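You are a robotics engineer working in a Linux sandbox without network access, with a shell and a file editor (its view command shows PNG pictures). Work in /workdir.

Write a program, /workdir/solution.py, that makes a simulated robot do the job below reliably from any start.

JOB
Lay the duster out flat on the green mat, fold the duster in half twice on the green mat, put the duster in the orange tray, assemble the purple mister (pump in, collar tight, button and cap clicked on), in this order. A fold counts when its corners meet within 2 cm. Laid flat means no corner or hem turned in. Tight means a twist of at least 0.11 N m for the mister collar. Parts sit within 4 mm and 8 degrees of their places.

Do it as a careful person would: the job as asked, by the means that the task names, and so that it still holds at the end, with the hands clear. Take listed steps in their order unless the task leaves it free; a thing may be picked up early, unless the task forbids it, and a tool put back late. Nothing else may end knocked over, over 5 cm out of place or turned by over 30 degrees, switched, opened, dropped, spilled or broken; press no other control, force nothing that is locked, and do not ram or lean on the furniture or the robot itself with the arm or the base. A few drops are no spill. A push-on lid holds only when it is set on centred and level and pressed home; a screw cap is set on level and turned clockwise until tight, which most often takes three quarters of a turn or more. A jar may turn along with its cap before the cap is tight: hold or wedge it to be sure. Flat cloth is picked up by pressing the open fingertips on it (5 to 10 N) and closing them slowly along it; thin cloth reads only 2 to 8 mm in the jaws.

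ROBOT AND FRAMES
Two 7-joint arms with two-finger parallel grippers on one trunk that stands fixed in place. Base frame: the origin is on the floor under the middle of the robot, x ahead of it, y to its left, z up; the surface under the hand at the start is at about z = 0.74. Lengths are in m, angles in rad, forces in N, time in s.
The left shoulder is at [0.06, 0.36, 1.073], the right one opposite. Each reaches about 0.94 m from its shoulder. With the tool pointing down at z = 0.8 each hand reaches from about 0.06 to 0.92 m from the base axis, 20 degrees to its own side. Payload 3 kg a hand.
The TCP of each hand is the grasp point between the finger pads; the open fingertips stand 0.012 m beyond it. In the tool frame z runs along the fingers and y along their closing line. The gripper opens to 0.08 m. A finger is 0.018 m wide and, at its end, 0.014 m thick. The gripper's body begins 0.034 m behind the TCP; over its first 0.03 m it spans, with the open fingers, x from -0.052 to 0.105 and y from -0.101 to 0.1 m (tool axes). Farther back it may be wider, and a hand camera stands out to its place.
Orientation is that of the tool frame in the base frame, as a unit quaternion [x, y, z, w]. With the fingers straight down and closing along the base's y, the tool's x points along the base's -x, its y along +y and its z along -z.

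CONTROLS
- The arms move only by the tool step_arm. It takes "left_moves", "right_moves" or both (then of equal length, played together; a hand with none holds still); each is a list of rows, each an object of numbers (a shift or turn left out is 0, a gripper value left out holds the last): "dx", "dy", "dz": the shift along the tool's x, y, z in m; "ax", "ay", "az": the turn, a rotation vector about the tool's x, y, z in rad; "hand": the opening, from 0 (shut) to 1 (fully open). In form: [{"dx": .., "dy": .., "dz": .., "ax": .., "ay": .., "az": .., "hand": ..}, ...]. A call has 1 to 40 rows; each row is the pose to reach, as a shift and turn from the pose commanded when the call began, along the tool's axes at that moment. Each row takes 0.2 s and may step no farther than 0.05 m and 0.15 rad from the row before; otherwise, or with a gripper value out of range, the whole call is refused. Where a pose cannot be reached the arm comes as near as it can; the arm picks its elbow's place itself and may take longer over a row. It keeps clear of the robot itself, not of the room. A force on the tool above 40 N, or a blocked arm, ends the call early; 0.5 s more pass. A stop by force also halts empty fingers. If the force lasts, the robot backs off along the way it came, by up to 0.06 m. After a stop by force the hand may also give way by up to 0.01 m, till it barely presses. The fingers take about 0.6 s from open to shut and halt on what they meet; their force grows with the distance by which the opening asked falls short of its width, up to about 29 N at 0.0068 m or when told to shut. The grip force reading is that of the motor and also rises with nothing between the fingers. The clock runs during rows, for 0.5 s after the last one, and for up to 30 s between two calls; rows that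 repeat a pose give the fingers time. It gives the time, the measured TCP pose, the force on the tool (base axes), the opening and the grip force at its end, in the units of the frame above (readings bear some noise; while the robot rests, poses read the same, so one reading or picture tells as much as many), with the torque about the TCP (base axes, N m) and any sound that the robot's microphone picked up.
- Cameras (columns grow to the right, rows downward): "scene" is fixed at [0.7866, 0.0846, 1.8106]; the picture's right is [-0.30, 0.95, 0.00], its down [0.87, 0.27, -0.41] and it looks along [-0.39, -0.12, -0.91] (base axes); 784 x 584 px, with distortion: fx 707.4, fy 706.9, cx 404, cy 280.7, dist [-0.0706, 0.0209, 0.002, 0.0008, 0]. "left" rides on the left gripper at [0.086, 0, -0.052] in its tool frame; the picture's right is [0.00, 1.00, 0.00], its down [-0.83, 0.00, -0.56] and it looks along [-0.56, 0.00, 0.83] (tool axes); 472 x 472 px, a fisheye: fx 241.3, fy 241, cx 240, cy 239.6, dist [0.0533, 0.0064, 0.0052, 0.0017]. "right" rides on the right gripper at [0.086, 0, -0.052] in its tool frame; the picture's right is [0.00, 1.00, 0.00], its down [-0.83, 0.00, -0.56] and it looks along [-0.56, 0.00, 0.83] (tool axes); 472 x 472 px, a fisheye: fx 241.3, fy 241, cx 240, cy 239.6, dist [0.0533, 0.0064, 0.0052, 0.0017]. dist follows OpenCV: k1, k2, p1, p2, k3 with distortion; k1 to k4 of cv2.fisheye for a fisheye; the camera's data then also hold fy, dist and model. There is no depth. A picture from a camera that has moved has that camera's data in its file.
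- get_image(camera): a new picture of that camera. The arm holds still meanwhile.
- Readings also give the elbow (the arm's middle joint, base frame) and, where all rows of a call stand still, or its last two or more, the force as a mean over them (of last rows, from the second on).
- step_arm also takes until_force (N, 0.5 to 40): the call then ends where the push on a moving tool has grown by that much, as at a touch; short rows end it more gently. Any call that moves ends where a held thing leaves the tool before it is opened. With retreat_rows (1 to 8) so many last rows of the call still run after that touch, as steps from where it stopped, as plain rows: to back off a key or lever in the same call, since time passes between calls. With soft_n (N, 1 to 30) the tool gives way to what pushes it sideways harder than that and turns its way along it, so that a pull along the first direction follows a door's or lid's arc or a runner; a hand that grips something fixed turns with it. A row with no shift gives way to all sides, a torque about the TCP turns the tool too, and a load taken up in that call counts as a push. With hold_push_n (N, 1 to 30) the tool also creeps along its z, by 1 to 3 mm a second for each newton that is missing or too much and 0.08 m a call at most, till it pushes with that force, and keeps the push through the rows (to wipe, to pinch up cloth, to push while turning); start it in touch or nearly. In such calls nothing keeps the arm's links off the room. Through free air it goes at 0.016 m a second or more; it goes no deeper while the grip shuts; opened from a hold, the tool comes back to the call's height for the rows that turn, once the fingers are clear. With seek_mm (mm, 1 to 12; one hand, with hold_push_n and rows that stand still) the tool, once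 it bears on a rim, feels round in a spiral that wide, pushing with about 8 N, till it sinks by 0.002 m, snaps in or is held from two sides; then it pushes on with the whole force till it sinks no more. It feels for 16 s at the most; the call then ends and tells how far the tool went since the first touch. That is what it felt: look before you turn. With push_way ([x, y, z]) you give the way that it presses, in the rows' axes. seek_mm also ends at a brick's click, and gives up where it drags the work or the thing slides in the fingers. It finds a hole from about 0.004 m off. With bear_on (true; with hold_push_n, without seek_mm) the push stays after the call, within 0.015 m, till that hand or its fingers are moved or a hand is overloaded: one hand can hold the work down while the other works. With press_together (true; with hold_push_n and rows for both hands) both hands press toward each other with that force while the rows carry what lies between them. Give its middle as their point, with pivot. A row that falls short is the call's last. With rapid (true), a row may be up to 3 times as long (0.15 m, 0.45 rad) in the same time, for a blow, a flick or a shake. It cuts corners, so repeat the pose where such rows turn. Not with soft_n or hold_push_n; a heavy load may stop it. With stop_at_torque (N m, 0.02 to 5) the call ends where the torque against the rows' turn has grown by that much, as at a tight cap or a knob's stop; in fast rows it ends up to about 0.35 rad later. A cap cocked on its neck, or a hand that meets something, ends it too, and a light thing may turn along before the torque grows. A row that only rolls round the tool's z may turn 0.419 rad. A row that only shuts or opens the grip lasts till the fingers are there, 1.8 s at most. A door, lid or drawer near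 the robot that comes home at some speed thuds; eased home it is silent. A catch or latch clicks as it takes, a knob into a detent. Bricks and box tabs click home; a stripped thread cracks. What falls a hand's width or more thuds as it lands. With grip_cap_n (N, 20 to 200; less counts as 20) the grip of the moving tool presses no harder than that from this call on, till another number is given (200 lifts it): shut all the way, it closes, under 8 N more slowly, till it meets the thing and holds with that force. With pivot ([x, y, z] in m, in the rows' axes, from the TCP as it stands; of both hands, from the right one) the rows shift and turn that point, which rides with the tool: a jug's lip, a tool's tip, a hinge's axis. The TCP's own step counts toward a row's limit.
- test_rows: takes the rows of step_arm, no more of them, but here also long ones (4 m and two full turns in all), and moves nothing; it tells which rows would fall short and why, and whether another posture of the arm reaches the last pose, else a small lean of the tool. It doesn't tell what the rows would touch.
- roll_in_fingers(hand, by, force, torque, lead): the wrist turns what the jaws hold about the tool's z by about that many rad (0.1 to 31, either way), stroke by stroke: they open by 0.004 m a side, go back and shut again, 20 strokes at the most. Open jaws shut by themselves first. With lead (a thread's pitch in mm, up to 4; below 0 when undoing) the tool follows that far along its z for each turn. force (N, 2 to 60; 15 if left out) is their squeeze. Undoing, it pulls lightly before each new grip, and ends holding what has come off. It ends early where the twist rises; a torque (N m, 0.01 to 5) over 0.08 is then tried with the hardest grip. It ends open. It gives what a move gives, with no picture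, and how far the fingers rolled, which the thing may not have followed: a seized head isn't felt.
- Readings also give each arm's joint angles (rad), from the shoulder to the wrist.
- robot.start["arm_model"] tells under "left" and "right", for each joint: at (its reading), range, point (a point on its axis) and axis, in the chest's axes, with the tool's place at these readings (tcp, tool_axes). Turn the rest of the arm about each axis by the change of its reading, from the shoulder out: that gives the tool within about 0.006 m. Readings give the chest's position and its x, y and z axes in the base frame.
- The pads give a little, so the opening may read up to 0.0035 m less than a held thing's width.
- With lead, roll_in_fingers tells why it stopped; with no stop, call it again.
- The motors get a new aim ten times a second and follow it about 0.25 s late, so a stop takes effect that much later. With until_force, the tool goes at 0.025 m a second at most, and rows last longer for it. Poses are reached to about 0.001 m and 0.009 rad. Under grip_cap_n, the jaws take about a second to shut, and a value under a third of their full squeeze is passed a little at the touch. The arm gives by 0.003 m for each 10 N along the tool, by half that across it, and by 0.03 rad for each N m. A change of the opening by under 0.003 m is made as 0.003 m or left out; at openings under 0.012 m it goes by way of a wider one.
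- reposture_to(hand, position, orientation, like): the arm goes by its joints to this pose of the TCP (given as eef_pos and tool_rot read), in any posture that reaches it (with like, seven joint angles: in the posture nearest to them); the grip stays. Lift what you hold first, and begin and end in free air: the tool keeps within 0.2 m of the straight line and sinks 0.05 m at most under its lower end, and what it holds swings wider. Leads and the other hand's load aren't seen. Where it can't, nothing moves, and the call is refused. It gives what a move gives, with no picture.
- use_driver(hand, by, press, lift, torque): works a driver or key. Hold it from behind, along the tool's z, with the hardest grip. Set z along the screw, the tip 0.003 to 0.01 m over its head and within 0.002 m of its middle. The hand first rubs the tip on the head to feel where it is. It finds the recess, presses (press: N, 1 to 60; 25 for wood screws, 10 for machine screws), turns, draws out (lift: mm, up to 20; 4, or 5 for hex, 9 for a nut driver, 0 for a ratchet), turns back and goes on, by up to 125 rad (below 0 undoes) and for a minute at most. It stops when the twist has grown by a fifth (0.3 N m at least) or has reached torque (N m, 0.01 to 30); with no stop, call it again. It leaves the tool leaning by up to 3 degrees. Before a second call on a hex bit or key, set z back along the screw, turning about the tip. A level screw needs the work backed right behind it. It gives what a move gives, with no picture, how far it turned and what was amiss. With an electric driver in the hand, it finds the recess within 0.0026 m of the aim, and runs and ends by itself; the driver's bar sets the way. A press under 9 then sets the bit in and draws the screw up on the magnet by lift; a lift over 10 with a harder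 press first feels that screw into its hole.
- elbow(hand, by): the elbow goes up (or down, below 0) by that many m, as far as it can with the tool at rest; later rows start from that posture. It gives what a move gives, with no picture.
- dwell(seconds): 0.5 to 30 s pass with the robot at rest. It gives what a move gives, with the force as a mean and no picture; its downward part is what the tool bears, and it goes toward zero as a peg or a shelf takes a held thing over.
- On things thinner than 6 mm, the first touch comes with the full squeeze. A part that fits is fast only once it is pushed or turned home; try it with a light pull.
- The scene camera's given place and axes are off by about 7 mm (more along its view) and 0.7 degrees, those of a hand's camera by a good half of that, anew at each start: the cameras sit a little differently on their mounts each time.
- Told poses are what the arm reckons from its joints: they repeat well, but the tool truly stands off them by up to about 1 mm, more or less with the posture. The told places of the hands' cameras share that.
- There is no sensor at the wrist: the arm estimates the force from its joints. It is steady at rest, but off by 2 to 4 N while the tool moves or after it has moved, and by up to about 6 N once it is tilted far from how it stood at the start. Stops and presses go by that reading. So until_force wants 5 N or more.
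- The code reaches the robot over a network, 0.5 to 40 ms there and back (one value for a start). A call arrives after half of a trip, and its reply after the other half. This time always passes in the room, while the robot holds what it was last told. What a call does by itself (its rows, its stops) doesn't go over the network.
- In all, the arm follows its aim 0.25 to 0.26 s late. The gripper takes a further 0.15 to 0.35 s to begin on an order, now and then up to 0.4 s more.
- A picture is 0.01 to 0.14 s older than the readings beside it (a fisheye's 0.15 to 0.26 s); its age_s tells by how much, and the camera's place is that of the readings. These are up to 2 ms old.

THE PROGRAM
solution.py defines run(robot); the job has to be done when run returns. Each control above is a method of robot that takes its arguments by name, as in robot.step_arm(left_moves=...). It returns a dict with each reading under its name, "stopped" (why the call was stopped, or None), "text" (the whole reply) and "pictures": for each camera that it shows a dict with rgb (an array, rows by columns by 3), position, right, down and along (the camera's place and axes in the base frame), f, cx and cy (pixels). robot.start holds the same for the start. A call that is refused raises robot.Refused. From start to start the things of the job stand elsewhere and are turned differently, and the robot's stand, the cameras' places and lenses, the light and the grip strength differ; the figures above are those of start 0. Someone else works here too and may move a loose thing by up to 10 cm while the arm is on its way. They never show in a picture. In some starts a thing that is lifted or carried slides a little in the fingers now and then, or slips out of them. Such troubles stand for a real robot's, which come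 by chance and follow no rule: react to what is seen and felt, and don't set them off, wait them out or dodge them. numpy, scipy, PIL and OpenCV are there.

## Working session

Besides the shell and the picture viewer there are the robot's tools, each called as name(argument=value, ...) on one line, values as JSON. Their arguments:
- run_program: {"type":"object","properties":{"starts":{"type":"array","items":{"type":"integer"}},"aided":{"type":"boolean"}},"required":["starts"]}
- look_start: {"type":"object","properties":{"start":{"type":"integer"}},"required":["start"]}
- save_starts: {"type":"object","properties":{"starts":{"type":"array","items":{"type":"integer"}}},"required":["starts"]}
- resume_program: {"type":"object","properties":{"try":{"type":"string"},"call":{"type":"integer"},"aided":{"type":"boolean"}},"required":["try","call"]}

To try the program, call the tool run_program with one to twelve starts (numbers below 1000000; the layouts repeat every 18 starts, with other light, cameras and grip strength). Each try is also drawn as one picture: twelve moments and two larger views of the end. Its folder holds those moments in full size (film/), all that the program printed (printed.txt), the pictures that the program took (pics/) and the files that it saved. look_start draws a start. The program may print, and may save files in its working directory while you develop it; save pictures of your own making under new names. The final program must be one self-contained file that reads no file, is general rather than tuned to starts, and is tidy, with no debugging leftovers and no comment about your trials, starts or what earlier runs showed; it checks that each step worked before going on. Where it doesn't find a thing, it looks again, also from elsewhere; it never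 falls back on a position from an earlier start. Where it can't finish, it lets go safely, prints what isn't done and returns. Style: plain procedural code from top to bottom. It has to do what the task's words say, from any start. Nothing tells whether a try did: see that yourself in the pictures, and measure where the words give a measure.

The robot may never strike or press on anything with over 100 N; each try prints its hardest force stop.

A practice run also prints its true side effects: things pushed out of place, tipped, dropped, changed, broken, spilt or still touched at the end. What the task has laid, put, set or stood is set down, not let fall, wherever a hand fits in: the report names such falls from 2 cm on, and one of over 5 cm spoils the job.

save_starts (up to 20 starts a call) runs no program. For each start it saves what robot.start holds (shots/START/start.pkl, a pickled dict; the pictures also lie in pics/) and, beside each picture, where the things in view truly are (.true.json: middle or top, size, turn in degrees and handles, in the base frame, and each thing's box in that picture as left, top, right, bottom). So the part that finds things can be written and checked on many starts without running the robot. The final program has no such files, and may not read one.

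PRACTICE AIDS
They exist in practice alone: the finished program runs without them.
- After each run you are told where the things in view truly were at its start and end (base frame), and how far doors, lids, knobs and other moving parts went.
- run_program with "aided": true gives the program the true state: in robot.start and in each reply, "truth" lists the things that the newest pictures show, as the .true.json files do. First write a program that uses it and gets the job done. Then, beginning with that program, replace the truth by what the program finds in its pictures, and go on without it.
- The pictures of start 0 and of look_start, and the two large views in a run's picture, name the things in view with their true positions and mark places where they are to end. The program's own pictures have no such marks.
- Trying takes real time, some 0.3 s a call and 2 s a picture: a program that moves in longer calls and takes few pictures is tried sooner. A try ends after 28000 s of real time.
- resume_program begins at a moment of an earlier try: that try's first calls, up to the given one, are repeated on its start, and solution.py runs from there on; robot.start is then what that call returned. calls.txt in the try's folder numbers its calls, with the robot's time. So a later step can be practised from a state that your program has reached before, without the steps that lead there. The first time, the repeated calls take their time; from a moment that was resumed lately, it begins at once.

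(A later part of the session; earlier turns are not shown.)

```bash
cd /workdir; cat src/10_motion.py src/15_hand.py
```

```text
import cv2
import numpy as np
from scipy import ndimage
from scipy.optimize import least_squares
from scipy.spatial.transform import Rotation

cv2.setNumThreads(1)

TABLE = 0.74
TIP = 0.012                     # the fingertips stand this far beyond the TCP
FULL_OPEN = 0.08
HANDS = ("left", "right")
SIDE = {"left": 1.0, "right": -1.0}
SHOULDER = {"left": np.array([0.06, 0.36, 1.073]), "right": np.array([0.06, -0.36, 1.073])}
DOWN = np.diag([-1.0, 1.0, -1.0])
UP = np.array([0.0, 0.0, 1.0])

now = {}                        # the robot, its latest readings and what has been measured so far


# ---------------------------------------------------------------- poses
# A pose is [x, y, z, yaw, lean_x, lean_y]: the tool points down, is turned by yaw about the vertical
# (its camera then lies toward yaw + pi) and is leaned by a level rotation vector.

def unit(v):
    v = np.asarray(v, float)
    return v / (np.linalg.norm(v) + 1e-12)


def heading(angle):
    return np.array([np.cos(angle), np.sin(angle)])


def bearing(v):
    return float(np.arctan2(v[1], v[0]))


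def wrap(angle):
    return (angle + np.pi) % (2 * np.pi) - np.pi


def turned(vector):
    return Rotation.from_rotvec(vector).as_matrix()


def pose(xy, z, yaw, pitch=0.0, roll=0.0):
    """A positive pitch raises the hand's camera."""
    lean = pitch * heading(yaw + np.pi / 2) - roll * heading(yaw)
    return np.array([xy[0], xy[1], z, yaw, lean[0], lean[1]])


def shifted(q, by):
    return q + np.r_[by, np.zeros(6 - len(by))]


def axes(q):
    return turned([q[4], q[5], 0.0]) @ turned([0.0, 0.0, q[3]]) @ DOWN


def middle_yaw(hand, q):
    """The yaw at which the last joint is in the middle of its range."""
    wrist = q[:3] - 0.207 * axes(q)[:, 2]
    return bearing(wrist - SHOULDER[hand]) - SIDE[hand] * 0.9


def unwound(hand, q):
    """The same pose with the yaw counted so that the wrist can turn to it."""
    middle = middle_yaw(hand, q)
    return np.r_[q[:3], middle + wrap(q[3] - middle), q[4:]]


def pose_of(hand, point, matrix):
    swing = np.cross(-UP, matrix[:, 2])
    lean = unit(swing) * np.arctan2(np.linalg.norm(swing), -matrix[2, 2])
    upright = turned(-lean) @ matrix @ DOWN
    return unwound(hand, np.r_[point, bearing(upright[:, 0]), lean[:2]])


def tool(hand):
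    return pose_of(hand, np.array(now[hand + "_eef_pos"]), Rotation.from_quat(now[hand + "_tool_rot"]).as_matrix())


def stretch(hand, q):
    """The distance from the shoulder to the wrist."""
    along = axes(q)[:, 2]
    back = SHOULDER[hand] - (q[:3] - 0.207 * along)
    return float(np.linalg.norm(back - 0.088 * unit(back - along * (back @ along))))


def can_reach(hand, q):
    return 0.24 < stretch(hand, q) < 0.705 and abs(wrap(q[3] - middle_yaw(hand, q))) < 2.35


def leaned_to_reach(hand, q):
    """The pose, with the fingers leaning outward as far as the arm needs to get there."""
    out = unit((q[:3] - SHOULDER[hand])[:2])
    for lean in np.arange(0.0, 1.1, 0.02):
        trial = shifted(q, [0, 0, 0, 0, lean * out[1], -lean * out[0]])
        if stretch(hand, trial) < 0.69:
            break
    return trial


def arm_frames(hand, joints):
    """A point on each joint's axis, these axes, and the tool's place and axes."""
    model = now["arm_model"][hand]
    matrix, shift = np.array(now["chest axes"], float).T, np.array(now["chest position"], float)
    points, spins = np.array(model["point"]), np.array(model["axis"])
    steps = turned(spins * (joints - model["at"])[:, None])
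    for i, step in enumerate(steps):
        point = points[i].copy()
        points[i], spins[i] = shift + matrix @ point, matrix @ spins[i]
        shift, matrix = shift + matrix @ (point - step @ point), matrix @ step
    return points, spins, shift + matrix @ model["tcp"], matrix @ np.array(model["tool_axes"]).T


def posture(hand, q):
    """Joint angles for the pose, with the elbow up and no joint near its end; None if there are none."""
    low, high = np.array(now["arm_model"][hand]["range"]).T
    joints = np.array([0.5, 0.1, 0.0, 2.0, 0.0, 1.05, -0.4])
    start = pose_of(hand, *arm_frames(hand, joints)[2:])
    for share in np.r_[np.linspace(0.07, 1.0, 14), np.ones(26)]:
        aim = start + (unwound(hand, q) - start) * share
        points, spins, place, matrix = arm_frames(hand, joints)
        error = np.r_[aim[:3] - place, Rotation.from_matrix(axes(aim) @ matrix.T).as_rotvec()]
        jacobian = np.r_[np.cross(spins, place - points).T, spins.T]
        inverse = jacobian.T @ np.linalg.inv(jacobian @ jacobian.T + 2e-4 * np.eye(6))
        spare = np.linalg.svd(jacobian)[2][-1]
        pull = -0.5 * ((2 * joints - low - high) / (high - low)) ** 9 - 0.3 * joints * [0, 0, 1, 0, 0, 0, 0]
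        change = inverse @ error + spare * (spare @ pull)
        joints = np.clip(joints + change / max(1.0, 2 * np.abs(change).max()), low + 0.04, high - 0.04)
    return joints if np.linalg.norm(error[:3]) < 0.002 and np.linalg.norm(error[3:]) < 0.01 else None


# ---------------------------------------------------------------- moving

def order(control, **arguments):
    started = time.time()  #dev
    reply = getattr(now["robot"], control)(**arguments)
    now.update({name: value for name, value in reply.items() if name != "pictures"})
    log_call(control, arguments, reply, started)  #dev
    return reply


def opening(hand):
    return now[hand + "_gripper_width"]


def row_to(start, goal, width=None):
    back = axes(start).T
    change = np.r_[back @ (goal[:3] - start[:3]), Rotation.from_matrix(back @ axes(goal)).as_rotvec()]
    row = dict(zip(("dx", "dy", "dz", "ax", "ay", "az"), map(float, change)))
    if width is not None:
        row["hand"] = float(np.clip(width / FULL_OPEN, 0.0, 1.0))
    return row


def follow(paths, step=0.08, turn=0.3, widths=None, rest=0, **options):
    """Move the hands together through their lists of poses. Returns why they were stopped, or None."""
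    widths = widths or {}
    last = {hand: tool(hand) for hand in paths}
    track = []
    for goals in zip(*paths.values()):
        goals = dict(zip(paths, goals))
        count = max(max(np.linalg.norm((goals[h] - last[h])[:3]) / step, np.linalg.norm((goals[h] - last[h])[3:]) / turn)
                    for h in paths)
        count = max(1, int(np.ceil(count - 0.02)))
        track += [{h: last[h] + (goals[h] - last[h]) * (i + 1) / count for h in paths} for i in range(count)]
        last = goals
    track += [last] * rest
    if step > 0.048 or turn > 0.145:
        options["rapid"] = True
    while track:
        start = {hand: tool(hand) for hand in paths}
        count = 1
        while count < min(40, len(track)) and all(np.linalg.norm((track[count][h] - start[h])[3:]) < 3.0 for h in paths):
            count += 1
        rows = {h + "_moves": [row_to(start[h], goals[h], widths.get(h)) for goals in track[:count]] for h in paths}
        aim, track = track[count - 1], track[count:]
        if order("step_arm", **rows, **options)["stopped"]:
            return now["stopped"]
        if any(np.linalg.norm(gap[:3]) > 0.02 or np.linalg.norm(gap[3:]) > 0.1 for gap in (tool(h) - aim[h] for h in paths)):
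            return "out of reach"
    return None


def move(hand, *goals, width=None, **options):
    return follow({hand: list(goals)}, widths={hand: width}, **options)


def creep(hand, *goals, step=0.03, **options):
    return move(hand, *goals, step=step, turn=0.14, **options)


def set_jaws(widths, rows=1, **options):
    moves = {hand + "_moves": [{"hand": float(np.clip(width / FULL_OPEN, 0.0, 1.0))}] * rows for hand, width in widths.items()}
    return order("step_arm", **moves, **options)


def swing(hand, q):
    """Go to a pose through free air, and into a good posture for it."""
    joints = posture(hand, q)
    try:
        if joints is not None:
            return order("reposture_to", hand=hand, position=q[:3].tolist(), like=joints.tolist(),
                         orientation=Rotation.from_matrix(axes(q)).as_quat().tolist())["stopped"]
    except now["robot"].Refused as error:
        log("REFUSED", hand, q.round(3), joints.round(2), error)  #dev
        pass
    log("NO POSTURE", hand, q.round(3), joints)  #dev
    return move(hand, unwound(hand, q))


def raised(hand, q, height):
    return leaned_to_reach(hand, np.r_[q[:2], height, q[3:]]) if q[2] < height - 0.005 else q


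def travel(goals, height=0.98, widths=None, **options):
    """Up to a safe height, across, and down to the goals."""
    far = {hand: q for hand, q in goals.items() if np.abs((unwound(hand, q) - tool(hand)) * [10, 10, 0, 1, 1, 1]).max() > 0.1}
    low = {hand: [raised(hand, tool(hand), height)] for hand in far if tool(hand)[2] < height - 0.005}
    stop = follow(low) if low else None
    if all(tool(hand)[2] > min(0.9, height - 0.01) for hand in low):
        stop = None
    for hand, goal in far.items():
        stop = stop or swing(hand, raised(hand, goal, height))
    return stop or follow({hand: [unwound(hand, goal)] for hand, goal in goals.items()}, widths=widths, **options)


def parking(hand):
    return pose([0.40, SIDE[hand] * 0.42 + now.get("mat", [0.0, 0.1])[1]], 1.08, 0.0)


# ---------------------------------------------------------------- the hand's shape, in the tool frame

def block(x, y, z):
    lines = [np.linspace(low, high, int(np.ceil((high - low) / 0.009)) + 1) for low, high in (x, y, z)]
    grid = np.stack(np.meshgrid(*lines, indexing="ij"), -1)
    shell = np.ones(grid.shape[:3], bool)
    shell[1:-1, 1:-1, 1:-1] = False
    return grid[shell]


BODY = np.concatenate([block((-0.021, 0.021), (-0.102, 0.102), (-0.07, -0.034)),
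                       block((-0.032, 0.032), (-0.102, 0.102), (-0.105, -0.07)),
                       block((-0.053, -0.028), (-0.017, 0.017), (-0.078, -0.038)),
                       block((0.073, 0.109), (-0.016, 0.016), (-0.08, -0.044)),
                       block((0.03, 0.073), (-0.012, 0.012), (-0.1, -0.06)),
                       block((-0.045, 0.045), (-0.045, 0.045), (-0.2, -0.105)),
                       block((-0.07, -0.03), (-0.07, -0.03), (-0.14, -0.1))])
FINGER = np.array([[x, share * np.interp(z, [-0.034, 0.0, TIP], [0.026, 0.016, 0.014]), z]
                   for x in (-0.0095, -0.003, 0.003, 0.0095) for share in (0.0, 0.33, 0.67, 1.0)
                   for z in np.linspace(-0.034, TIP, 9)])


def body_points(q):
    return q[:3] + BODY @ axes(q).T


def finger_points(q, width):
    one = FINGER + [0.0, width / 2, 0.0]
    return q[:3] + np.concatenate([one, one * [1, -1, 1]]) @ axes(q).T
```

```bash
cd /workdir; cat src/60_mister_see.py src/70_mister_move.py
```

```text
# ---------------------------------------------------------------- seeing the mister
# A part is [x, y, z, ux, uy, uz]: the middle of its head and the way along its axis, away from its open end.
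# Its shape is a list of convex solids, each a list of rings (radius, height over that middle).

SHAPE = {"bottle": [[(0.026, -0.107), (0.026, -0.041), (0.024, -0.033), (0.0185, -0.024), (0.0125, -0.018)], [(0.012, -0.02), (0.012, 0.0)]],
         "pump": [[(0.0055, -0.034), (0.0055, -0.008)], [(0.012, -0.008), (0.012, -0.006)], [(0.0065, -0.006), (0.0065, 0.007)],
                  [(0.0025, 0.007), (0.0025, 0.017)], [(0.002, -0.121), (0.002, -0.034)]],
         "collar": [[(0.016, -0.0095), (0.016, 0.009)], [(0.0108, 0.009), (0.0108, 0.0155)]],
         "button": [[(0.008, -0.0085), (0.008, 0.0085)]],
         "cap": [[(0.0145, -0.0175), (0.0145, 0.0175)]]}
SHAPE["pump head"] = SHAPE["pump"][:-1]
SHAPE["hole"] = [[(0.007, 0.0155)]]
BOARD_TOP, BOTTLE_TOP, PUMP_IN_HOLDER = 0.748, 0.873, 0.869


def ramp(values, low, high):
    return np.clip((values - low) / (high - low), 0.0, 1.0)


def likeness(shot):
    """For each kind of thing, how much each pixel has its colour. The table's cream is the reference."""
    if "likeness" not in shot:
        logs = np.stack(tints(shot["rgb"], 0.7))
        red, blue, light = logs - np.median(logs[:, -24:-4, 200:272], (1, 2))[:, None, None]
        cream = (np.abs(blue - red + 0.2) < 0.13) & (np.abs(red - 0.04) < 0.1) & (light > -0.4)
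        reference = np.median(logs[:, cream], 1) if cream.sum() > 3000 else np.median(logs[:, -24:-4, 200:272], (1, 2)) + [0.04, -0.15, 0.0]
        red, blue, light = logs - reference[:, None, None]
        cool, brightest = blue - red, light + np.maximum(np.maximum(red, blue), 0.0) - (red + blue) / 3
        pale = ramp(red, -0.42, -0.27) * ramp(blue, 0.55, 0.4) * ramp(light, -1.25, -0.95)
        shot["likeness"] = {"bottle": ramp(blue, 0.15, 0.6) * ramp(red, 0.0, 0.15), "button": ramp(cool, -0.5, -1.0) * ramp(red, 0.25, 0.42) * ramp(blue, -0.1, -0.3),
                            "pump": pale * ramp(cool, 0.02, 0.13), "cap": pale * ramp(cool, 0.04, 0.22), "collar": ramp(brightest, -0.45, -1.1),
                            "hole": ramp(light, -1.45, -2.3),
                            "table": (cool > -0.17) & (cool < 0.09) & (np.abs(red) < 0.1) & (light > -1.3),
                            "wood": (np.abs(cool + 0.45) < 0.22) & (np.abs(red - 0.22) < 0.11) & (light < -0.1),
                            "mat": (red < -0.3) & (cool > 0.2), "light": light}
    return shot["likeness"]


def solid_points(solid, part):
    side = unit(np.cross(part[3:], [0.6, 0.5, 0.4] if abs(part[3:] @ [0.6, 0.5, 0.4]) < 0.8 else UP))
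    circle = heading(np.linspace(0.0, 2 * np.pi, 28, endpoint=False)).T @ [side, np.cross(part[3:], side)]
    return np.concatenate([part[:3] + radius * circle + height * part[3:] for radius, height in solid])


def part_points(kind, part):
    return np.concatenate([solid_points(solid, part) for solid in SHAPE[kind]])


def silhouette(shot, kind, part):
    """Points of the part that lie on its outline in the picture, and the outline's normals there."""
    hulls = []
    for solid in SHAPE[kind]:
        points = solid_points(solid, part)
        pixels = project(shot, points)
        corners = cv2.convexHull(pixels.astype(np.float32), returnPoints=False)[:, 0]
        hulls.append((points[np.r_[corners, corners[0]]], pixels[np.r_[corners, corners[0]]]))
    found = []
    for points, pixels in hulls:
        run = np.r_[0.0, np.cumsum(np.linalg.norm(np.diff(pixels, axis=0), axis=1))]
        stops = np.linspace(0.0, run[-1], int(np.clip(run[-1] / 2.5, 8, 60)), endpoint=False)
        edge = np.diff(pixels, axis=0)[np.searchsorted(run, stops, "right") - 1]
        marks = np.stack([np.interp(stops, run, points[:, k]) for k in range(3)], 1)
        rows = np.c_[marks, edge[:, ::-1] * [1, -1] / (np.linalg.norm(edge, axis=1, keepdims=True) + 1e-9)]
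        found += [row for row, pixel in zip(rows, project(shot, marks).tolist())
                  if all(other is pixels or cv2.pointPolygonTest(other.astype(np.float32), pixel, True) < -1.0 for _, other in hulls)]
    found = np.reshape(found, (-1, 5))
    return found[:, :3], found[:, 3:]


def edges_near(shot, kind, part, reach):
    """For each point of the outline that is in sight: the point, its normal, the pixel where the part's colour ends, and how sharply."""
    points, normals = silhouette(shot, kind, part)
    pixels = project(shot, points)
    seen = in_sight(shot, pixels)
    if seen.sum() < 4:
        return points[:0], normals[:0], pixels[:0], np.zeros(0)
    points, normals, pixels = points[seen], normals[seen], pixels[seen]
    steps = np.arange(-reach - 1.25, reach + 1.26, 0.25)
    profile = sample(likeness(shot)[kind.split()[0]].astype(np.float32), pixels[:, None] + steps[None, :, None] * normals[:, None])
    fall, steps = profile[:, :-10] - profile[:, 10:], steps[5:-5]
    best = np.argmax(fall - 0.15 * np.abs(steps) / reach, 1)
    peak = fall[np.arange(len(best)), best]
    weights = np.maximum(fall - 0.6 * peak[:, None], 1e-6) * (np.abs(steps - steps[best][:, None]) < 1.6)
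    return points, normals, pixels + ((weights @ steps) / weights.sum(1))[:, None] * normals, np.maximum(peak, 0.0)


def fit_part(shots, kind, guess, leeway=(0.02, 0.02, 0.005, 0.5), reaches=(6, 4, 2.5, 1.5)):
    """Fit the shape's outline to the pictures. Leeway is how far x, y, z and the axis may differ from the guess.
    Returns the part and the share of its outline that the pictures bear out."""
    def misses(change):
        shift, spin = change[:3], turned(change[3:6])
        parts = [(part[:3] + shift - guess[:3]) / leeway[:3], (spin @ part[3:] - guess[3:]) / leeway[3], [change[3:6] @ part[3:] / 0.01, change[6] / 0.1]]
        for (shot, _), (points, normals, pixels, sharpness) in zip(outlines, edges):
            moved = project(shot, part[:3] + shift + (points - part[:3]) @ spin.T)
            parts.append((((pixels - moved) * normals).sum(1) - change[6]) * ramp(sharpness, 0.15, 0.6) / 0.6)
        return np.concatenate(parts)

    part = guess
    outlines = [(shot, kind) for shot in shots]
    outlines += [(shot, "hole") for shot in shots if kind == "collar" and unit(viewpoint(shot)[0] - guess[:3]) @ guess[3:] > 0.35]
    for reach in reaches:
        edges = [edges_near(shot, name, part, reach) for shot, name in outlines]
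        change = least_squares(misses, np.zeros(7), loss="cauchy", x_scale=[0.001] * 3 + [0.05] * 3 + [0.5], max_nfev=6).x
        part = np.r_[part[:3] + change[:3], turned(change[3:6]) @ part[3:]]
    proof = [ramp(edges_near(shot, name, part, 0.75)[3], 0.1, 0.6) for shot, name in outlines]
    return part, float(sum(map(np.sum, proof)) / max(sum(map(len, proof[:len(shots)])), 20))


def table_mask(shots, places):
    """Which of these places are on the table."""
    votes = sum(sample((likeness(shot)["table"] | likeness(shot)["mat"]).astype(np.uint8), pixels) * in_sight(shot, pixels)
                for shot in shots for pixels in [project(shot, np.dstack([places, np.full(places.shape[:2], TABLE)]))])
    cells = np.argwhere(opened(votes >= min(2, len(shots)), 2))[:, ::-1]
    return cv2.fillConvexPoly(np.zeros(places.shape[:2], np.uint8), cv2.convexHull(cells.astype(np.int32)), 1) > 0


def likely_spots(shots, kind, centre, z):
    """Where the pictures agree on a spot of the part's colour and size on this level; the likeliest first."""
    line = np.arange(-0.32, 0.32, 0.003)
    places = np.stack(np.meshgrid(centre[0] + line, centre[1] + line, indexing="ij"), -1)
    total, count = 0.0, 0.0
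    for shot in shots:
        pixels = project(shot, np.dstack([places, np.full(places.shape[:2], z)]))
        seen = in_sight(shot, pixels)
        total, count = total + seen * sample(likeness(shot)[kind.split()[0]].astype(np.float32), pixels), count + seen
    size = max(ring[0] for solid in SHAPE[kind] for ring in solid) / 0.003
    mean = total / np.maximum(count, min(2, len(shots)))
    response = ndimage.gaussian_filter(mean, 0.55 * size) - ndimage.gaussian_filter(mean, 1.6 * size)
    response *= grown(table_mask(shots, places), 1)
    peaks = np.argwhere((response == ndimage.maximum_filter(response, int(3 * size))) & (response > 0.12))
    return [np.r_[places[i, j], z] for i, j in sorted(peaks, key=lambda cell: -response[tuple(cell)])[:4]]


def hollowness(shots, kind, part, end):
    """How much darker the middle of this end (1: the closed one, -1: the open one) is than its rim, and how squarely it is seen."""
    (radius, height), total, weight = SHAPE[kind][0][-1], 0.0, 0.0
    for shot in shots:
        sight = viewpoint(shot)[0] - part[:3]
        rim, middle = (project(shot, solid_points([(share * radius, end * height)], part)) for share in (0.86, 0.25))
        facing = end * unit(sight) @ part[3:]
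        if facing > 0.15 and in_sight(shot, middle).all():
            light = likeness(shot)["light"].astype(np.float32)
            share = (facing / np.linalg.norm(sight)) ** 2
            total, weight = total + share * (np.median(sample(light, rim)) - sample(light, middle).mean()), weight + share
    return total / (weight + 1e-9), weight


def right_way_round(shots, kind, part):
    if kind not in ("button", "cap"):
        return part
    (top, top_weight), (bottom, bottom_weight) = (hollowness(shots, kind, part, end) for end in (1, -1))
    log("HOLLOW", kind, np.round([top, top_weight, bottom, bottom_weight], 2))  #dev
    return part * [1, 1, 1, -1, -1, -1] if (top - 0.15) * top_weight > (bottom - 0.15) * bottom_weight else part


def find_part(shots, kind, centre):
    """The best fit among the likely spots and the ways that the part can stand or lie; None if the pictures don't bear it out."""
    lying = [np.r_[heading(angle), 0.0] for angle in np.arange(0.0, np.pi if kind in ("button", "cap") else 2 * np.pi, np.pi / 4)]
    if kind == "bottle":
        guesses = [np.r_[spot[:2], BOTTLE_TOP, UP] for spot in likely_spots(shots, kind, centre, 0.83)[:1]]
    elif kind == "pump head":
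        guesses = [np.r_[spot, UP] for spot in likely_spots(shots, kind, centre, PUMP_IN_HOLDER - 0.003)]
    else:
        level = TABLE + 0.003 + SHAPE[kind][0][0][0]
        guesses = [np.r_[spot, way] for spot in likely_spots(shots, kind, centre, level) for way in [UP] + lying]
    rough = sorted((fit_part(shots, kind, guess, reaches=(7, 4, 2)) for guess in guesses), key=lambda fit: -fit[1])
    fits = [fit_part(shots, kind, part, reaches=(3, 2, 1.5)) for part, _ in rough[:3]]
    part, share = max(fits, key=lambda fit: fit[1], default=(None, 0.0))
    log("FOUND", kind, None if part is None else part.round(4), [round(f[1], 2) for f in fits], [round(f[1], 2) for f in rough[:8]])  #dev
    return right_way_round(shots, kind, part) if share > 0.45 else None


def survey(centre):
    """Pictures of the board and what lies round it, from five sides."""
    shots = []
    for offset, yaw in (((-0.12, 0.09), -0.65), ((-0.03, -0.01), 0.0), ((-0.1, -0.11), 0.8), ((0.09, -0.13), 2.2), ((0.12, 0.03), 3.3)):
        q = view_pose("right", centre + offset, 0.99, yaw, -0.1 if abs(offset[0]) > 0.05 else 0.4)
        while stretch("right", q) < 0.27:
            q = shifted(q, [0.01, 0.005])
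        travel({"right": q}, q[2], {"right": FULL_OPEN}, rest=1)
        shots.append(picture("right"))
    return shots


def off_tray(points):
    """How far outside the tray's rim these points lie."""
    middle, turn = now["tray"]
    return np.maximum(*(np.abs((points[..., :2] - middle) @ heading(turn + side)) for side in (0.0, np.pi / 2))) - TRAY_SIDE / 2


def map_surroundings(shots, centre):
    """The height of the floor, of the known things, and of all else: what no picture can look through onto table, mat or board."""
    line = np.arange(-0.33, 0.33, 0.002)
    places = np.stack(np.meshgrid(centre[0] + line, centre[1] + line, indexing="ij"), -1)
    ground = {"origin": places[0, 0], "cell": 0.002}

    def seen_as(name, shot, z):
        pixels = project(shot, np.dstack([places, np.full(places.shape[:2], z)]))
        return (sample(shot[name].astype(np.uint8), pixels) > 0) & in_sight(shot, pixels)

    shots = [dict(shot, **likeness(shot)) for shot in shots]
    from_bottle, from_holder = (np.linalg.norm(places - now["bottle"][:2] - by, axis=-1) for by in (0.0, now.get("holder", 0.0)))
    table, board = table_mask(shots, places), np.zeros(places.shape[:2], np.uint8)
    wood = opened((sum(seen_as("wood", shot, BOARD_TOP) for shot in shots) >= 2) | (from_bottle < 0.042), 5)
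    cv2.fillConvexPoly(board, np.round(cv2.boxPoints(cv2.minAreaRect(outline(patches(wood)[0])))).astype(np.int32), 1)
    for shot in shots:
        pixels = np.stack(np.meshgrid(*map(np.arange, shot["rgb"].shape[1::-1])), -1)
        cells = to_cells(ground, on_level(shot, pixels, TABLE + 0.004))
        beyond, wooden = (sample(mask.astype(np.uint8), cells) > 0 for mask in (grown(~table, 2), grown(board, 3)))
        shot["bare"] = shot["table"] | shot["mat"] | beyond | (shot["wood"] & wooden) | (off_tray(on_level(shot, pixels, TRAY_RIM - 0.01)) < 0.005)
    other = np.zeros(board.shape)
    for z in np.arange(0.756, 0.797, 0.004):
        other[sum(seen_as("bare", shot, z) for shot in shots) == 0] = z
    known = np.select([from_bottle < 0.018, from_bottle < 0.028, from_holder < 0.015, off_tray(places) < 0.0, from_bottle < 0.035],
                      [0.91, 0.85, 0.834, TRAY_RIM, 0.768])
    floor = np.select([board > 0, on_mat(places)], [BOARD_TOP, MAT_TOP], TABLE)
    return dict(ground, floor=floor, known=known, other=ndimage.grey_opening(other, 3))

# ---------------------------------------------------------------- assembling the mister

# Each part's width, the stretch of its axis by which it is held, and how low along it the fingers may reach.
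HOLD = {"pump": (0.013, -0.005, 0.007, -0.0045), "collar": (0.032, -0.0085, 0.008, -0.012),
        "button": (0.016, -0.0075, 0.0075, -0.0115), "cap": (0.029, -0.016, 0.016, -0.016)}
SEAT = {"pump": 0.881, "collar": 0.8745, "button": 0.8985, "cap": 0.895}
OVER_ALL = 0.935                # nothing on the board reaches this height


def into_hand(q, part):
    return np.r_[(part[:3] - q[:3]) @ axes(q), part[3:] @ axes(q)]


def out_of_hand(q, held):
    return np.r_[q[:3] + axes(q) @ held[:3], axes(q) @ held[3:]]


def upright_pitch(held):
    """The hand's pitch at which what it holds stands upright."""
    return float(np.arctan2(held[3], -held[5]))


def under(ground, name, points):
    cells = np.clip(np.round((points[..., :2] - ground["origin"]) / ground["cell"]).astype(int), 0, len(ground["floor"]) - 1)
    return ground[name][cells[..., 0], cells[..., 1]]


def come_to_rest(shots, ground, kind, part):
    """Refit a part that stands or lies flat, with its posture and height taken as known."""
    ways = [np.sign(part[5]) * UP, unit(part[3:] * [1, 1, 0])]
    way = max(ways, key=lambda way: way @ part[3:])
    points = part_points(kind, np.r_[part[:3], way])
    drop = (points[:, 2] - under(ground, "floor", np.array([part[:3]]))).min()
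    if kind.startswith("pump") or way @ part[3:] < np.cos(0.22) or abs(drop) > 0.0045:
        return part
    part = fit_part(shots, kind, np.r_[part[:3] - drop * UP, way], (0.004, 0.004, 0.0003, 0.01 if abs(way[2]) else 0.05), (2, 1.5))[0]
    return np.r_[part[:3], way if abs(way[2]) else unit(part[3:] * [1, 1, 0])]


def room_around(ground, kind, part):
    """For each cell of the space over the table, the distance to the nearest thing other than this part."""
    own = np.zeros(ground["floor"].shape, np.uint8)
    for solid in SHAPE[kind]:
        cv2.fillConvexPoly(own, cv2.convexHull(np.round(to_cells(ground, solid_points(solid, part))).astype(np.int32)), 1)
    top = np.maximum(np.where(grown(own, 6), 0.0, ground["other"]), ground["known"])
    levels = TABLE + ground["cell"] * np.arange(92)
    room = np.stack([cv2.distanceTransform((top < level).astype(np.uint8), cv2.DIST_L2, 5) for level in levels], -1)
    level_with = room.copy()
    for cells in range(1, 8):
        room[..., cells:] = np.minimum(room[..., cells:], np.hypot(level_with[..., :-cells], cells))
    return (np.minimum(room, 8) - 0.5) * ground["cell"]


def clearance(ground, room, body, fingers):
    """How far the hand keeps from the things around; below zero where it would touch the floor."""
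    cells = np.round((np.concatenate([body, fingers], -2) - np.r_[ground["origin"], TABLE]) / ground["cell"]).astype(int)
    distance = room[tuple(np.moveaxis(np.clip(cells, 0, np.array(room.shape) - 1), -1, 0))].min(-1)
    above = [(points[..., 2] - under(ground, "floor", points)).min(-1) - margin for points, margin in ((body, 0.006), (fingers, 0.002))]
    return np.where(np.minimum(*above) < 0.0, -1.0, distance)


def plan_grasp(ground, room, kind, part):
    """The best pose to take a part by its sides: clear of all else, well in the pads, and so that it can be turned upright."""
    width, low, high, lowest = HOLD[kind]
    up, stations = part[3:], np.linspace(low, high, 13)
    side = unit(np.cross(up, UP)) if abs(up[2]) < 0.9999 else np.array([0.0, 1.0, 0.0])
    offsets = np.array([[x, 0.0, z] for x in np.arange(-0.006, 0.007, 0.003) for z in np.arange(-0.003, 0.02, 0.0015)])
    fingers, found = finger_points(np.zeros(6), width + 0.014) @ DOWN, []
    for turn in np.arange(0.0, 2 * np.pi, np.pi / (24 if abs(up[2]) < 0.5 else 18)):
        closing = turned(up * turn) @ side
        for tilt in np.arange(-np.pi, np.pi, np.pi / 24) if abs(closing[2]) < 0.47 else ():
            along = turned(closing * tilt) @ -up
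            matrix = np.c_[np.cross(closing, along), closing, along]
            q = pose_of("right", part[:3], matrix)
            if along[2] > -0.68 or not can_reach("right", q):
                continue
            axis = up @ matrix
            line = offsets[:, None] + stations[:, None] * axis
            contact = ((np.abs(line[..., 0]) < 0.008) & (np.abs(line[..., 2] - 0.003) < 0.008)).mean(1) * (high - low)
            worth = ramp(contact, 0.0, 0.012) - 40 * np.abs(np.cross(offsets - [0.0, 0.0, 0.004], axis)[:, 1])
            worth[(contact < 0.005) | ((fingers @ axis).min() - offsets @ axis < lowest)] = -9.0
            worth[part[2] - offsets @ matrix[2] + (fingers @ matrix[2]).min() < under(ground, "floor", part) + 0.002] = -9.0
            tried = [i for i in np.argsort(-worth)[:20] if worth[i] > -9.0]
            if tried:
                places = part[:3] - offsets[tried] @ matrix.T
                clear = clearance(ground, room, places[:, None] + BODY @ matrix.T, places[:, None] + fingers @ matrix.T)
                pitch, lean = abs(upright_pitch(np.r_[0, 0, 0, axis])), np.arccos(-along[2])
                fitness = 2.5 * ramp(clear, 0.002, 0.012) + worth[tried] - 0.6 * pitch - 0.3 * lean - 3.0 * (pitch > 1.65)
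                fitness -= 0.05 * abs(q[3] - middle_yaw("right", q)) + 3.0 * (pitch > 1.65 and not can_lay_down(q, axis))
                found += [(fitness[i], clear[i], np.r_[places[i], q[3:]]) for i in range(len(tried)) if clear[i] > 0.002]
    for fitness, clear, q in sorted(found, key=lambda one: -one[0])[:200:4]:
        if posture("right", q) is not None and can_reach("right", np.r_[q[:2], 1.0, q[3:]]):
            log("PLAN", kind, q.round(3), "fit", round(fitness, 2), "clear", round(clear, 4), "held", into_hand(q, part).round(4), "of", len(found))  #dev
            return q
    return None


def lying_pitch(held):
    """The pitch, of those possible near the table, that brings the held part nearest to lying on its side."""
    return min(np.arange(-0.42, 0.81, 0.02), key=lambda pitch: abs(np.cos(upright_pitch(held) - pitch)))


def can_lay_down(q, axis):
    held = np.r_[0, 0, 0, axis]
    return abs(np.cos(upright_pitch(held) - lying_pitch(held))) < 0.45


def settle(q):
    """Correct the right hand's pose till it reads as asked."""
    for _ in range(3):
        gap = tool("right") - q
        if np.linalg.norm(gap[:3]) > 0.0005 or np.linalg.norm(gap[4:]) > 0.008:
            creep("right", q, rest=1)


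def safe_height(kind, q, held):
    """The TCP's height at which the hand and what it holds are over everything."""
    points = np.concatenate([body_points(q), finger_points(q, 0.04), part_points(kind, out_of_hand(q, held))])
    return q[2] + OVER_ALL - points[:, 2].min()


def grips(kind):
    return -0.004 < opening("right") - HOLD[kind][0] < 0.0025


def pick_up(shots, ground, kind, part):
    """Take the part, with a last look from close by. Returns where it is in the hand, or None."""
    name = "pump head" if kind == "pump" and part[2] > 0.8 else kind
    room = room_around(ground, kind, part)
    for _ in range(3):
        q = plan_grasp(ground, room, kind, part)
        if q is None:
            return None
        held = into_hand(q, part)
        if travel({"right": shifted(q, [0, 0, 0.045])}, 1.0, {"right": HOLD[kind][0] + 0.014}, step=0.045, rest=1):
            return None
        shots = shots + [picture("right")]
        seen, share = fit_part(shots[-1:], name, part, (0.003, 0.003, 0.0004, 0.03), (7, 4, 2, 1.5))
        log("CLOSE", kind, "p%d" % now["npic"], ((seen - part)[:3] * 1000).round(1), round(share, 2), error_of(kind, seen))  #dev
        if share < 0.35:
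            return None
        part = right_way_round(shots, kind, np.r_[seen[:2], part[2:]])
        if part[3:] @ seen[3:] > 0:
            break
    q[:3] = part[:3] - axes(q) @ held[:3]
    if creep("right", shifted(q, [0, 0, 0.004]), until_force=8):
        return None
    settle(q)
    held = into_hand(tool("right"), part) * [1, 0, 1, 1, 0, 1]
    set_jaws({"right": 0.0}, grip_cap_n=20)
    if not grips(kind):
        set_jaws({"right": HOLD[kind][0] + 0.014})
        return None
    check_held(kind, held, "GRIPPED")  #dev
    return held


def carry(kind, held, goal):
    """Over everything to the goal. Tells whether the part is still in the hand there."""
    here = tool("right")
    turning = np.linalg.norm((goal - here)[4:]) > 0.3
    height = max(safe_height(kind, here, held), safe_height(kind, goal, held)) + (0.07 if turning else 0.01)
    stop = creep("right", np.r_[here[:2], height, here[3:]], step=0.04) or travel({"right": goal}, height, step=0.04, turn=0.14, rest=1)
    return not stop and grips(kind)


def holding_pose(held, place, pitch, yaws):
    """The pose that holds the part's middle at this place, with the yaw that the arm takes most easily."""
    poses = []
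    for yaw in yaws:
        q = pose([0.0, 0.0], 0.0, yaw, pitch)
        q = unwound("right", shifted(q, place - axes(q) @ held[:3]))
        joints = [posture("right", shifted(q, [0, 0, up])) for up in (0.0, 0.12)] if can_reach("right", q) else [None]
        if all(one is not None for one in joints):
            low, high = np.array(now["arm_model"]["right"]["range"]).T
            poses.append((min(np.minimum(joints[0] - low, high - joints[0]).min(), 0.6) - 0.05 * abs(q[3] - tool("right")[3]), q))
    return max(poses, key=lambda one: one[0])[1] if poses else None


def put_on_mat(kind, held):
    """Set the part down in the open, on its side if it was upside down."""
    pitch = lying_pitch(held) if can_lay_down(None, held[3:]) else float(np.arcsin(axes(tool("right"))[2, 0]))
    q = holding_pose(held, np.r_[at_mat(min(-0.06, 0.52 - now["mat"][0]), -0.1), 0.8], pitch, (0.0, np.pi) if pitch < 0.3 else (0.0,))
    if q is not None:
        carry(kind, held, q)
    q = tool("right")
    creep("right", shifted(q, [0, 0, MAT_TOP - 0.002 - part_points(kind, out_of_hand(q, held))[:, 2].min()]), until_force=5)
    release(kind)


def release(kind):
    set_jaws({"right": HOLD[kind][0] + 0.014})
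    lift(["right"], 0.06)


def push(force, seek=None, rows=6):
    """Press straight down where the hand is."""
    way = (-UP @ axes(tool("right"))).tolist()
    options = {"seek_mm": seek, "push_way": way} if seek else {"push_way": way}
    order("step_arm", right_moves=[{}] * rows, hold_push_n=force, **options)
    return "click" in now["text"]


def set_on(kind, held):
    """Bring the part over the bottle, aim by a last look, and lower it to its seat. Tells whether it got there."""
    above = 0.135 if kind == "pump" else 0.05
    q = holding_pose(held, np.r_[now["bottle"][:2], SEAT[kind]], upright_pitch(held), np.arange(0.0, 2 * np.pi, np.pi / 8))
    if q is None or not carry(kind, held, shifted(q, [0, 0, above])):
        return False
    check_held(kind, held, "HOVER")  #dev
    shot = picture("right")
    bottle, share = fit_part([shot], "bottle", now["bottle"], (0.002, 0.002, 0.0003, 0.003), (8, 4, 2, 1.5))
    log("AIM", "p%d" % now["npic"], q.round(3), ((bottle - now["bottle"])[:3] * 1000).round(1), round(share, 2), error_of("bottle", bottle))  #dev
    q = shifted(q, (bottle - now["bottle"])[:2])
    rim = {"pump": 0.125, "collar": 0.038, "button": 0.012, "cap": 0.032}[kind]
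    creep("right", shifted(q, [0, 0, rim]))
    settle(shifted(q, [0, 0, rim]))
    check_held(kind, held, "RIM")  #dev
    creep("right", shifted(q, [0, 0, -0.004]), until_force=5)
    log("DOWN", kind, ((tool("right") - q)[:3] * 1000).round(1))  #dev
    if tool("right")[2] > q[2] + 0.002:
        push(10 if kind in ("pump", "collar") else 20, 4)
        log("SOUGHT", kind, ((tool("right") - q)[:3] * 1000).round(1), now["text"][-200:].replace("\n", " "))  #dev
    check_held(kind, held, "SET")  #dev
    return tool("right")[2] < q[2] + 0.004


def tighten():
    """Screw the collar down. The hand presses the bottle into its socket, which then holds it against more than the twist that is asked for."""
    q = unwound("right", pose(now["bottle"][:2], 0.883, 0.0))
    q[3] = middle_yaw("right", q) + 2.3
    twists = []
    for stroke in range(6):
        q[2] = max(0.8775, 0.883 - 0.0022 * stroke)
        if travel({"right": q}, 0.95 if not stroke else 0.8, {"right": 0.05}, rest=1) if not stroke else move("right", q, rest=1):
            return False
        settle(q)
        set_jaws({"right": 0.0}, grip_cap_n=200)
        readings = []
        for _ in range(6):
            order("step_arm", right_moves=[{"az": 0.26 * (i + 1)} for i in range(3)], hold_push_n=8 if stroke < 2 else 24, bear_on=True)
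            readings.append(now["right_torque"][2])
        twists.append(np.mean(readings))
        log("STROKE", stroke, np.round(readings, 2), round(twists[-1], 3), tool("right")[:3].round(4))  #dev
        set_jaws({"right": 0.05})
        if stroke >= 3 and twists[-1] - np.mean(twists[:2]) > 0.13:
            break
    lift(["right"], 0.07)
    return twists[-1] - np.mean(twists[:2]) > 0.13
```

```bash
cd /workdir; cat src/20_camera.py src/30_mat.py src/40_cloth_see.py
```

```text
# ---------------------------------------------------------------- cameras

def picture(camera):
    shot = dict(order("get_image", camera=camera)["pictures"][camera], camera=camera)
    if camera in HANDS:
        shot["opening"] = opening(camera)
        shot["tool"] = tool(camera)
    keep_picture(shot)  #dev
    return shot


def viewpoint(shot, mount=None):
    """The camera's place and its axes (as rows), with the measured error of its mount taken out."""
    if mount is None:
        mount = now.get("mount", {}).get(shot["camera"], np.zeros(6))
    u, _, v = np.linalg.svd(np.array([shot["right"], shot["down"], shot["along"]], float))
    return shot["position"] + mount[:3] @ u @ v, turned(mount[3:]) @ u @ v


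def fisheye_angle(angle, k):
    square = angle * angle
    return angle * (1 + square * (k[0] + square * (k[1] + square * (k[2] + square * k[3]))))


def project(shot, points, mount=None):
    place, rows = viewpoint(shot, mount)
    local = (np.asarray(points, float) - place) @ rows.T
    radius = np.hypot(local[..., 0], local[..., 1]) + 1e-12
    scale = fisheye_angle(np.arctan2(radius, local[..., 2]), shot["dist"]) / radius
    return np.stack([shot["f"] * scale * local[..., 0] + shot["cx"], shot["fy"] * scale * local[..., 1] + shot["cy"]], -1)


def rays(shot, pixels, mount=None):
    flat = (np.asarray(pixels, float) - [shot["cx"], shot["cy"]]) / [shot["f"], shot["fy"]]
    radius = np.linalg.norm(flat, axis=-1) + 1e-12
    table = np.linspace(0.0, 1.6, 400)
    angle = np.interp(radius, fisheye_angle(table, shot["dist"]), table)
    local = np.concatenate([flat * (np.sin(angle) / radius)[..., None], np.cos(angle)[..., None]], -1)
    return local @ viewpoint(shot, mount)[1]


def on_level(shot, pixels, z, mount=None):
    place, way = viewpoint(shot, mount)[0], rays(shot, pixels, mount)
    return place + way * ((z - place[2]) / np.minimum(way[..., 2], -1e-3))[..., None]


def in_sight(shot, pixels):
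    """Which pixels lie inside the lens's circle and are not covered by the hand's own body or fingers."""
    x, y = (pixels[..., 0] - shot["cx"]), (pixels[..., 1] - shot["cy"])
    size = shot["rgb"].shape
    inside = (np.abs(pixels - [size[1] / 2, size[0] / 2]) < np.array([size[1], size[0]]) / 2 - 3).all(-1)
    x, y = x / shot["f"], y / shot["fy"]
    gap = 8.6 * shot["opening"] / 2
    finger = (y > 0.21) & (np.abs(x) > gap - 0.06) & (np.abs(x) < gap + 0.22 + 0.85 * (y - 0.21))
    return inside & (np.hypot(x, y) < 1.12) & (y < 0.62 - 0.16 * x * x) & ~finger


def sample(image, pixels):
    flat = np.asarray(pixels, np.float32).reshape(-1, pixels.shape[-2], 2)
    values = cv2.remap(image, flat[..., 0], flat[..., 1], cv2.INTER_LINEAR, borderMode=cv2.BORDER_REPLICATE)
    return values.reshape(pixels.shape[:-1] + image.shape[2:])


def top_view(shot, centre, half, z, cell=0.001):
    """The picture laid out on a level: rows run along x and columns along y."""
    line = np.arange(-half + cell / 2, half, cell)
    x, y = np.meshgrid(centre[0] + line, centre[1] + line, indexing="ij")
    pixels = project(shot, np.stack([x, y, np.full_like(x, z)], -1))
    return {"rgb": sample(shot["rgb"].astype(np.float32), pixels), "seen": in_sight(shot, pixels),
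            "origin": np.array([x[0, 0], y[0, 0]]), "cell": cell}


def to_world(view, cells):
    """From (column, row) of a top view to (x, y)."""
    return view["origin"] + np.asarray(cells, float)[..., ::-1] * view["cell"]


def to_cells(view, points):
    return ((np.asarray(points, float)[..., :2] - view["origin"]) / view["cell"])[..., ::-1]


def tints(rgb, blur=1.0):
    """Redness and blueness against green, and brightness, all as logarithms."""
    logs = np.log(cv2.GaussianBlur(rgb.astype(np.float32), (0, 0), blur) + 4.0)
    return logs[..., 0] - logs[..., 1], logs[..., 2] - logs[..., 1], logs.mean(-1)


def disc(radius):
    return cv2.getStructuringElement(cv2.MORPH_ELLIPSE, (2 * radius + 1, 2 * radius + 1))


def opened(mask, radius):
    return cv2.morphologyEx(mask.astype(np.uint8), cv2.MORPH_OPEN, disc(radius)) > 0


def closed(mask, radius):
    return cv2.morphologyEx(mask.astype(np.uint8), cv2.MORPH_CLOSE, disc(radius)) > 0


def grown(mask, radius):
    return cv2.dilate(mask.astype(np.uint8), disc(radius)) > 0


def patches(mask, least=1):
    """The connected parts of a mask, the largest first."""
    count, labels, stats, _ = cv2.connectedComponentsWithStats(mask.astype(np.uint8))
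    ranked = sorted(range(1, count), key=lambda i: -stats[i, cv2.CC_STAT_AREA])
    return [labels == i for i in ranked[:12] if stats[i, cv2.CC_STAT_AREA] >= least]


def outline(mask):
    found = cv2.findContours(mask.astype(np.uint8), cv2.RETR_EXTERNAL, cv2.CHAIN_APPROX_NONE)[0]
    return max(found, key=len)[:, 0].astype(np.float32)


def view_pose(hand, xy, height, yaw=0.0, pitch=0.35, ahead=0.0):
    """The pose that puts the hand's camera at this height, over xy or so far short of it."""
    q = pose(np.asarray(xy)[:2] - ahead * heading(yaw), height, yaw, pitch)
    return leaned_to_reach(hand, shifted(q, -axes(q) @ [0.086, 0.0, -0.052]))


def look_from(hand, q):
    travel({hand: q}, widths={hand: FULL_OPEN}, rest=1)
    return picture(hand)


# ---------------------------------------------------------------- the mat, and the cameras' mounts
# The mat is [x, y, yaw, half its side].

MAT_TOP = TABLE + 0.003
MAT_HALF = 0.195


def rough_mat(shots):
    green = None
    for shot in shots:
        view = top_view(shot, [0.6, 0.1], 0.6, MAT_TOP, 0.004)
        red, blue, _ = tints(view["rgb"])
        mask = opened((red < -0.35) & (blue < 0.02) & (blue > red) & view["seen"], 2)
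        green = mask if green is None else green | mask
    for patch in patches(green, 2000):
        box = to_world(view, cv2.boxPoints(cv2.minAreaRect(outline(patch))))
        sides = np.linalg.norm(box - np.roll(box, 1, 0), axis=1)
        if np.abs(sides - 2 * MAT_HALF).max() < 0.05:
            return np.r_[box.mean(0), wrap(4 * bearing(box[1] - box[0])) / 4, MAT_HALF]
    return None


def mat_edge_pixels(shot, mat, mount, reach):
    """Where green gives way to the table in the picture: a list of pixels for each side of the mat."""
    found = []
    steps = np.linspace(-reach, reach, int(4 * reach) + 1)
    image = shot["rgb"].astype(np.float32)
    for side in range(4):
        out = heading(mat[2] + side * np.pi / 2)
        line = mat[:2] + mat[3] * out + np.outer(np.linspace(-0.17, 0.17, 50), [-out[1], out[0]])
        middle, beyond, beside = (project(shot, np.c_[line + by, np.full(len(line), MAT_TOP)], mount)
                                  for by in (0.0, 0.002 * out, 0.002 * np.array([-out[1], out[0]])))
        along = (beside - middle) / np.linalg.norm(beside - middle, axis=1, keepdims=True)
        across = along[:, ::-1] * [1, -1]
        across *= np.sign((across * (beyond - middle)).sum(1))[:, None]
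        probes = middle[:, None] + steps[None, :, None] * across[:, None]
        colours = sum(sample(image, probes + k * along[:, None]) for k in (-1.5, 0.0, 1.5)) / 3
        inner, outer = colours[:, :3].mean(1) + 4, colours[:, -3:].mean(1) + 4
        share = ((colours + 4 - inner[:, None]) * (outer - inner)[:, None]).sum(2) / (((outer - inner) ** 2).sum(1)[:, None] + 1)
        good = in_sight(shot, probes).all(1) & (inner[:, 0] < 0.75 * inner[:, 1]) & (outer[:, 0] > 1.5 * inner[:, 0])
        good &= (np.abs(np.log(outer[:, 0] / outer[:, 1])) < 0.2) & (np.abs(np.diff(share > 0.5, axis=1)).sum(1) == 1)
        pixels = []
        for i in np.flatnonzero(good):
            k = int(np.argmax(share[i] > 0.5))
            pixels.append(middle[i] + across[i] * np.interp(0.5, share[i, k - 1:k + 1], steps[k - 1:k + 1]) if k else middle[i])
        found.append(np.reshape(pixels, (-1, 2)))
    return found


def fit_mat_and_mounts(shots, mat):
    """The mat's edges, seen from several poses, tell where it lies and how each camera truly sits on its hand."""
    def mount_of(values, shot):
        return values[4:10] if shot["camera"] == "left" else values[10:16]

    def misses(values):
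        parts = [values[4:] / np.tile([0.004] * 3 + [0.007] * 3, 2), [(values[3] - MAT_HALF) / 0.001]]
        for shot, sides in zip(shots, edges):
            for side, pixels in enumerate(sides):
                if len(pixels):
                    out = heading(values[2] + side * np.pi / 2)
                    outside = (shot["position"][:2] - mat[:2]) @ out > MAT_HALF
                    points = on_level(shot, pixels, TABLE if outside else MAT_TOP, mount_of(values, shot))
                    sight = points - shot["position"]
                    slant = np.hypot(sight[:, :2] @ out, sight[:, 2]) / np.abs(sight[:, 2])
                    parts.append(((points[:, :2] - values[:2]) @ out - values[3]) / (0.003 * slant * np.linalg.norm(sight, axis=1)))
        return np.concatenate(parts)

    values = np.r_[mat, np.zeros(12)]
    for reach in (18, 8, 4):
        edges = [mat_edge_pixels(shot, values[:4], mount_of(values, shot), reach) for shot in shots]
        fit = least_squares(misses, values, loss="soft_l1", x_scale=0.005, max_nfev=12)
        values = fit.x
    log("mat", values[:4].round(4), "mounts", values[4:10].round(4), values[10:].round(4), "points", [sum(map(len, e)) for e in edges], "rms", np.sqrt(np.mean(fit.fun ** 2)).round(2))  #dev
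    now["mat"] = values[:4]
    now["mount"] = {"left": values[4:10], "right": values[10:]}


def find_mat(start):
    shots = [dict(start["pictures"][hand], camera=hand, opening=opening(hand)) for hand in HANDS]
    for spot in ([0.55, 0.12], [0.65, 0.25], [0.5, -0.05], None):
        mat = rough_mat(shots)
        if mat is not None or spot is None:
            break
        travel({"right": parking("right")})
        shots = [look_from("left", view_pose("left", spot, 1.2))]
    if mat is None:
        return False
    now["mat"] = mat
    shots = []
    for hand, other in (("right", "left"), ("left", "right")):
        travel({other: parking(other)})
        near = mat[:2] + ([-0.08, -0.08] if hand == "right" else [-0.03, 0.0])
        for height, yaw, pitch in ((0.99, 2.6, 0.45), (1.12, 1.4, 0.1), (0.95, 0.7, 0.6), (1.15, 0.0, 0.3)):
            shots.append(look_from(hand, view_pose(hand, near, height, -SIDE[hand] * yaw, pitch)))
    fit_mat_and_mounts(shots, mat)
    return True


# ---------------------------------------------------------------- seeing the duster

def on_mat(points, margin=0.0):
    mat = now["mat"]
    offset = np.asarray(points)[..., :2] - mat[:2]
    return np.maximum(np.abs(offset @ heading(mat[2])), np.abs(offset @ heading(mat[2] + np.pi / 2))) < mat[3] - margin


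def cell_places(view):
    return to_world(view, np.stack(np.meshgrid(*map(np.arange, view["seen"].shape[::-1])), -1))


def cloth_view(shot, centre=None, z=MAT_TOP + 0.002):
    """A top view with the duster's mask, or None where it isn't to be seen."""
    view = top_view(shot, now["mat"][:2] if centre is None else centre, 0.29, z)
    red, blue, light = tints(view["rgb"])
    mat = on_mat(cell_places(view), 0.004) & view["seen"]
    green = mat & (red < -0.35)
    bare = np.median(red[green]) if green.sum() > 500 else -0.65
    dyed = opened((red > 0.3) & (blue > -0.2) & (blue < 0.25) & view["seen"], 1)
    woven = closed(dyed, 14)
    mask = opened(np.where(mat, (red > 0.55 * bare) & (blue < 0.3) & grown(dyed, 24), woven), 2)
    found = [p for p in patches(mask, 3000) if (p & dyed).sum() > 0.35 * p.sum()]
    if not found:
        return None
    view.update(mask=ndimage.binary_fill_holes(found[0]), red=red, light=light)
    return view


def cloth_rim(view):
    """The outline, counter-clockwise, with a point every millimetre."""
    rim = to_world(view, ndimage.gaussian_filter1d(outline(view["mask"]), 2.0, axis=0, mode="wrap"))
    rim = rim if cv2.contourArea(rim.astype(np.float32), True) > 0 else rim[::-1]
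    run = np.r_[0.0, np.cumsum(np.linalg.norm(np.diff(rim, axis=0), axis=1))]
    return np.stack([np.interp(np.arange(0.0, run[-1], 0.001), run, rim[:, k]) for k in (0, 1)], 1)


def cloth_tips(view, most=99):
    """The outline's tips, counter-clockwise: where their two edges would meet, the ways along these, and the outline to the next tip.
    Where there are too many, those are left out that add the least to the area between them."""
    rim = cloth_rim(view)
    ahead, behind = np.roll(rim, -35, 0) - rim, np.roll(rim, 35, 0) - rim
    angles = (np.arctan2(behind[:, 1], behind[:, 0]) - np.arctan2(ahead[:, 1], ahead[:, 0])) % (2 * np.pi)
    found = np.flatnonzero((angles == ndimage.minimum_filter1d(angles, 70, mode="wrap")) & (angles < 2.25))
    while len(found) > most:
        found = np.delete(found, np.argmax([cv2.contourArea(np.delete(rim[found], i, 0).astype(np.float32)) for i in range(len(found))]))
    tips = []
    for index, following in zip(found, np.r_[found[1:], found[:1] + len(rim)]):
        runs = [rim[(index + way * np.arange(14, 72)) % len(rim)] for way in (1, -1)]
        ways = [np.linalg.svd(run - run.mean(0), full_matrices=False)[2][0] for run in runs]
        ways = [way * np.sign(way @ (run[-1] - run[0])) for way, run in zip(ways, runs)]
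        steps = np.linalg.lstsq(np.c_[ways[0], -ways[1]], runs[1].mean(0) - runs[0].mean(0), rcond=None)[0]
        meeting = runs[0].mean(0) + steps[0] * ways[0]
        blunt = np.linalg.norm(meeting - rim[index])
        tips.append({"at": meeting if blunt < 0.02 else rim[index], "end": rim[index], "ahead": ways[0], "behind": ways[1],
                     "blunt": blunt, "angle": (bearing(ways[1]) - bearing(ways[0])) % (2 * np.pi), "edge": rim[np.arange(index, following) % len(rim)]})
    return tips


def is_corner(tip, leeway=1.0):
    return abs(tip["angle"] - np.pi / 2) < 0.3 * leeway and tip["blunt"] < 0.012 * leeway


def cloth_edges(view, most=99):
    """The edges from tip to tip: both tips, the length, how far the outline strays from it, and the way into the cloth."""
    tips = cloth_tips(view, most)
    edges = []
    for first, second in zip(tips, tips[1:] + tips[:1]):
        inward = bearing(second["at"] - first["at"]) + np.pi / 2
        edges.append({"tips": (first, second), "length": np.linalg.norm(second["at"] - first["at"]), "inward": wrap(inward),
                      "stray": np.abs((first["edge"] - first["at"]) @ heading(inward)).max()})
    return edges


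def cloth_area(view):
    return view["mask"].sum() * view["cell"] ** 2
```

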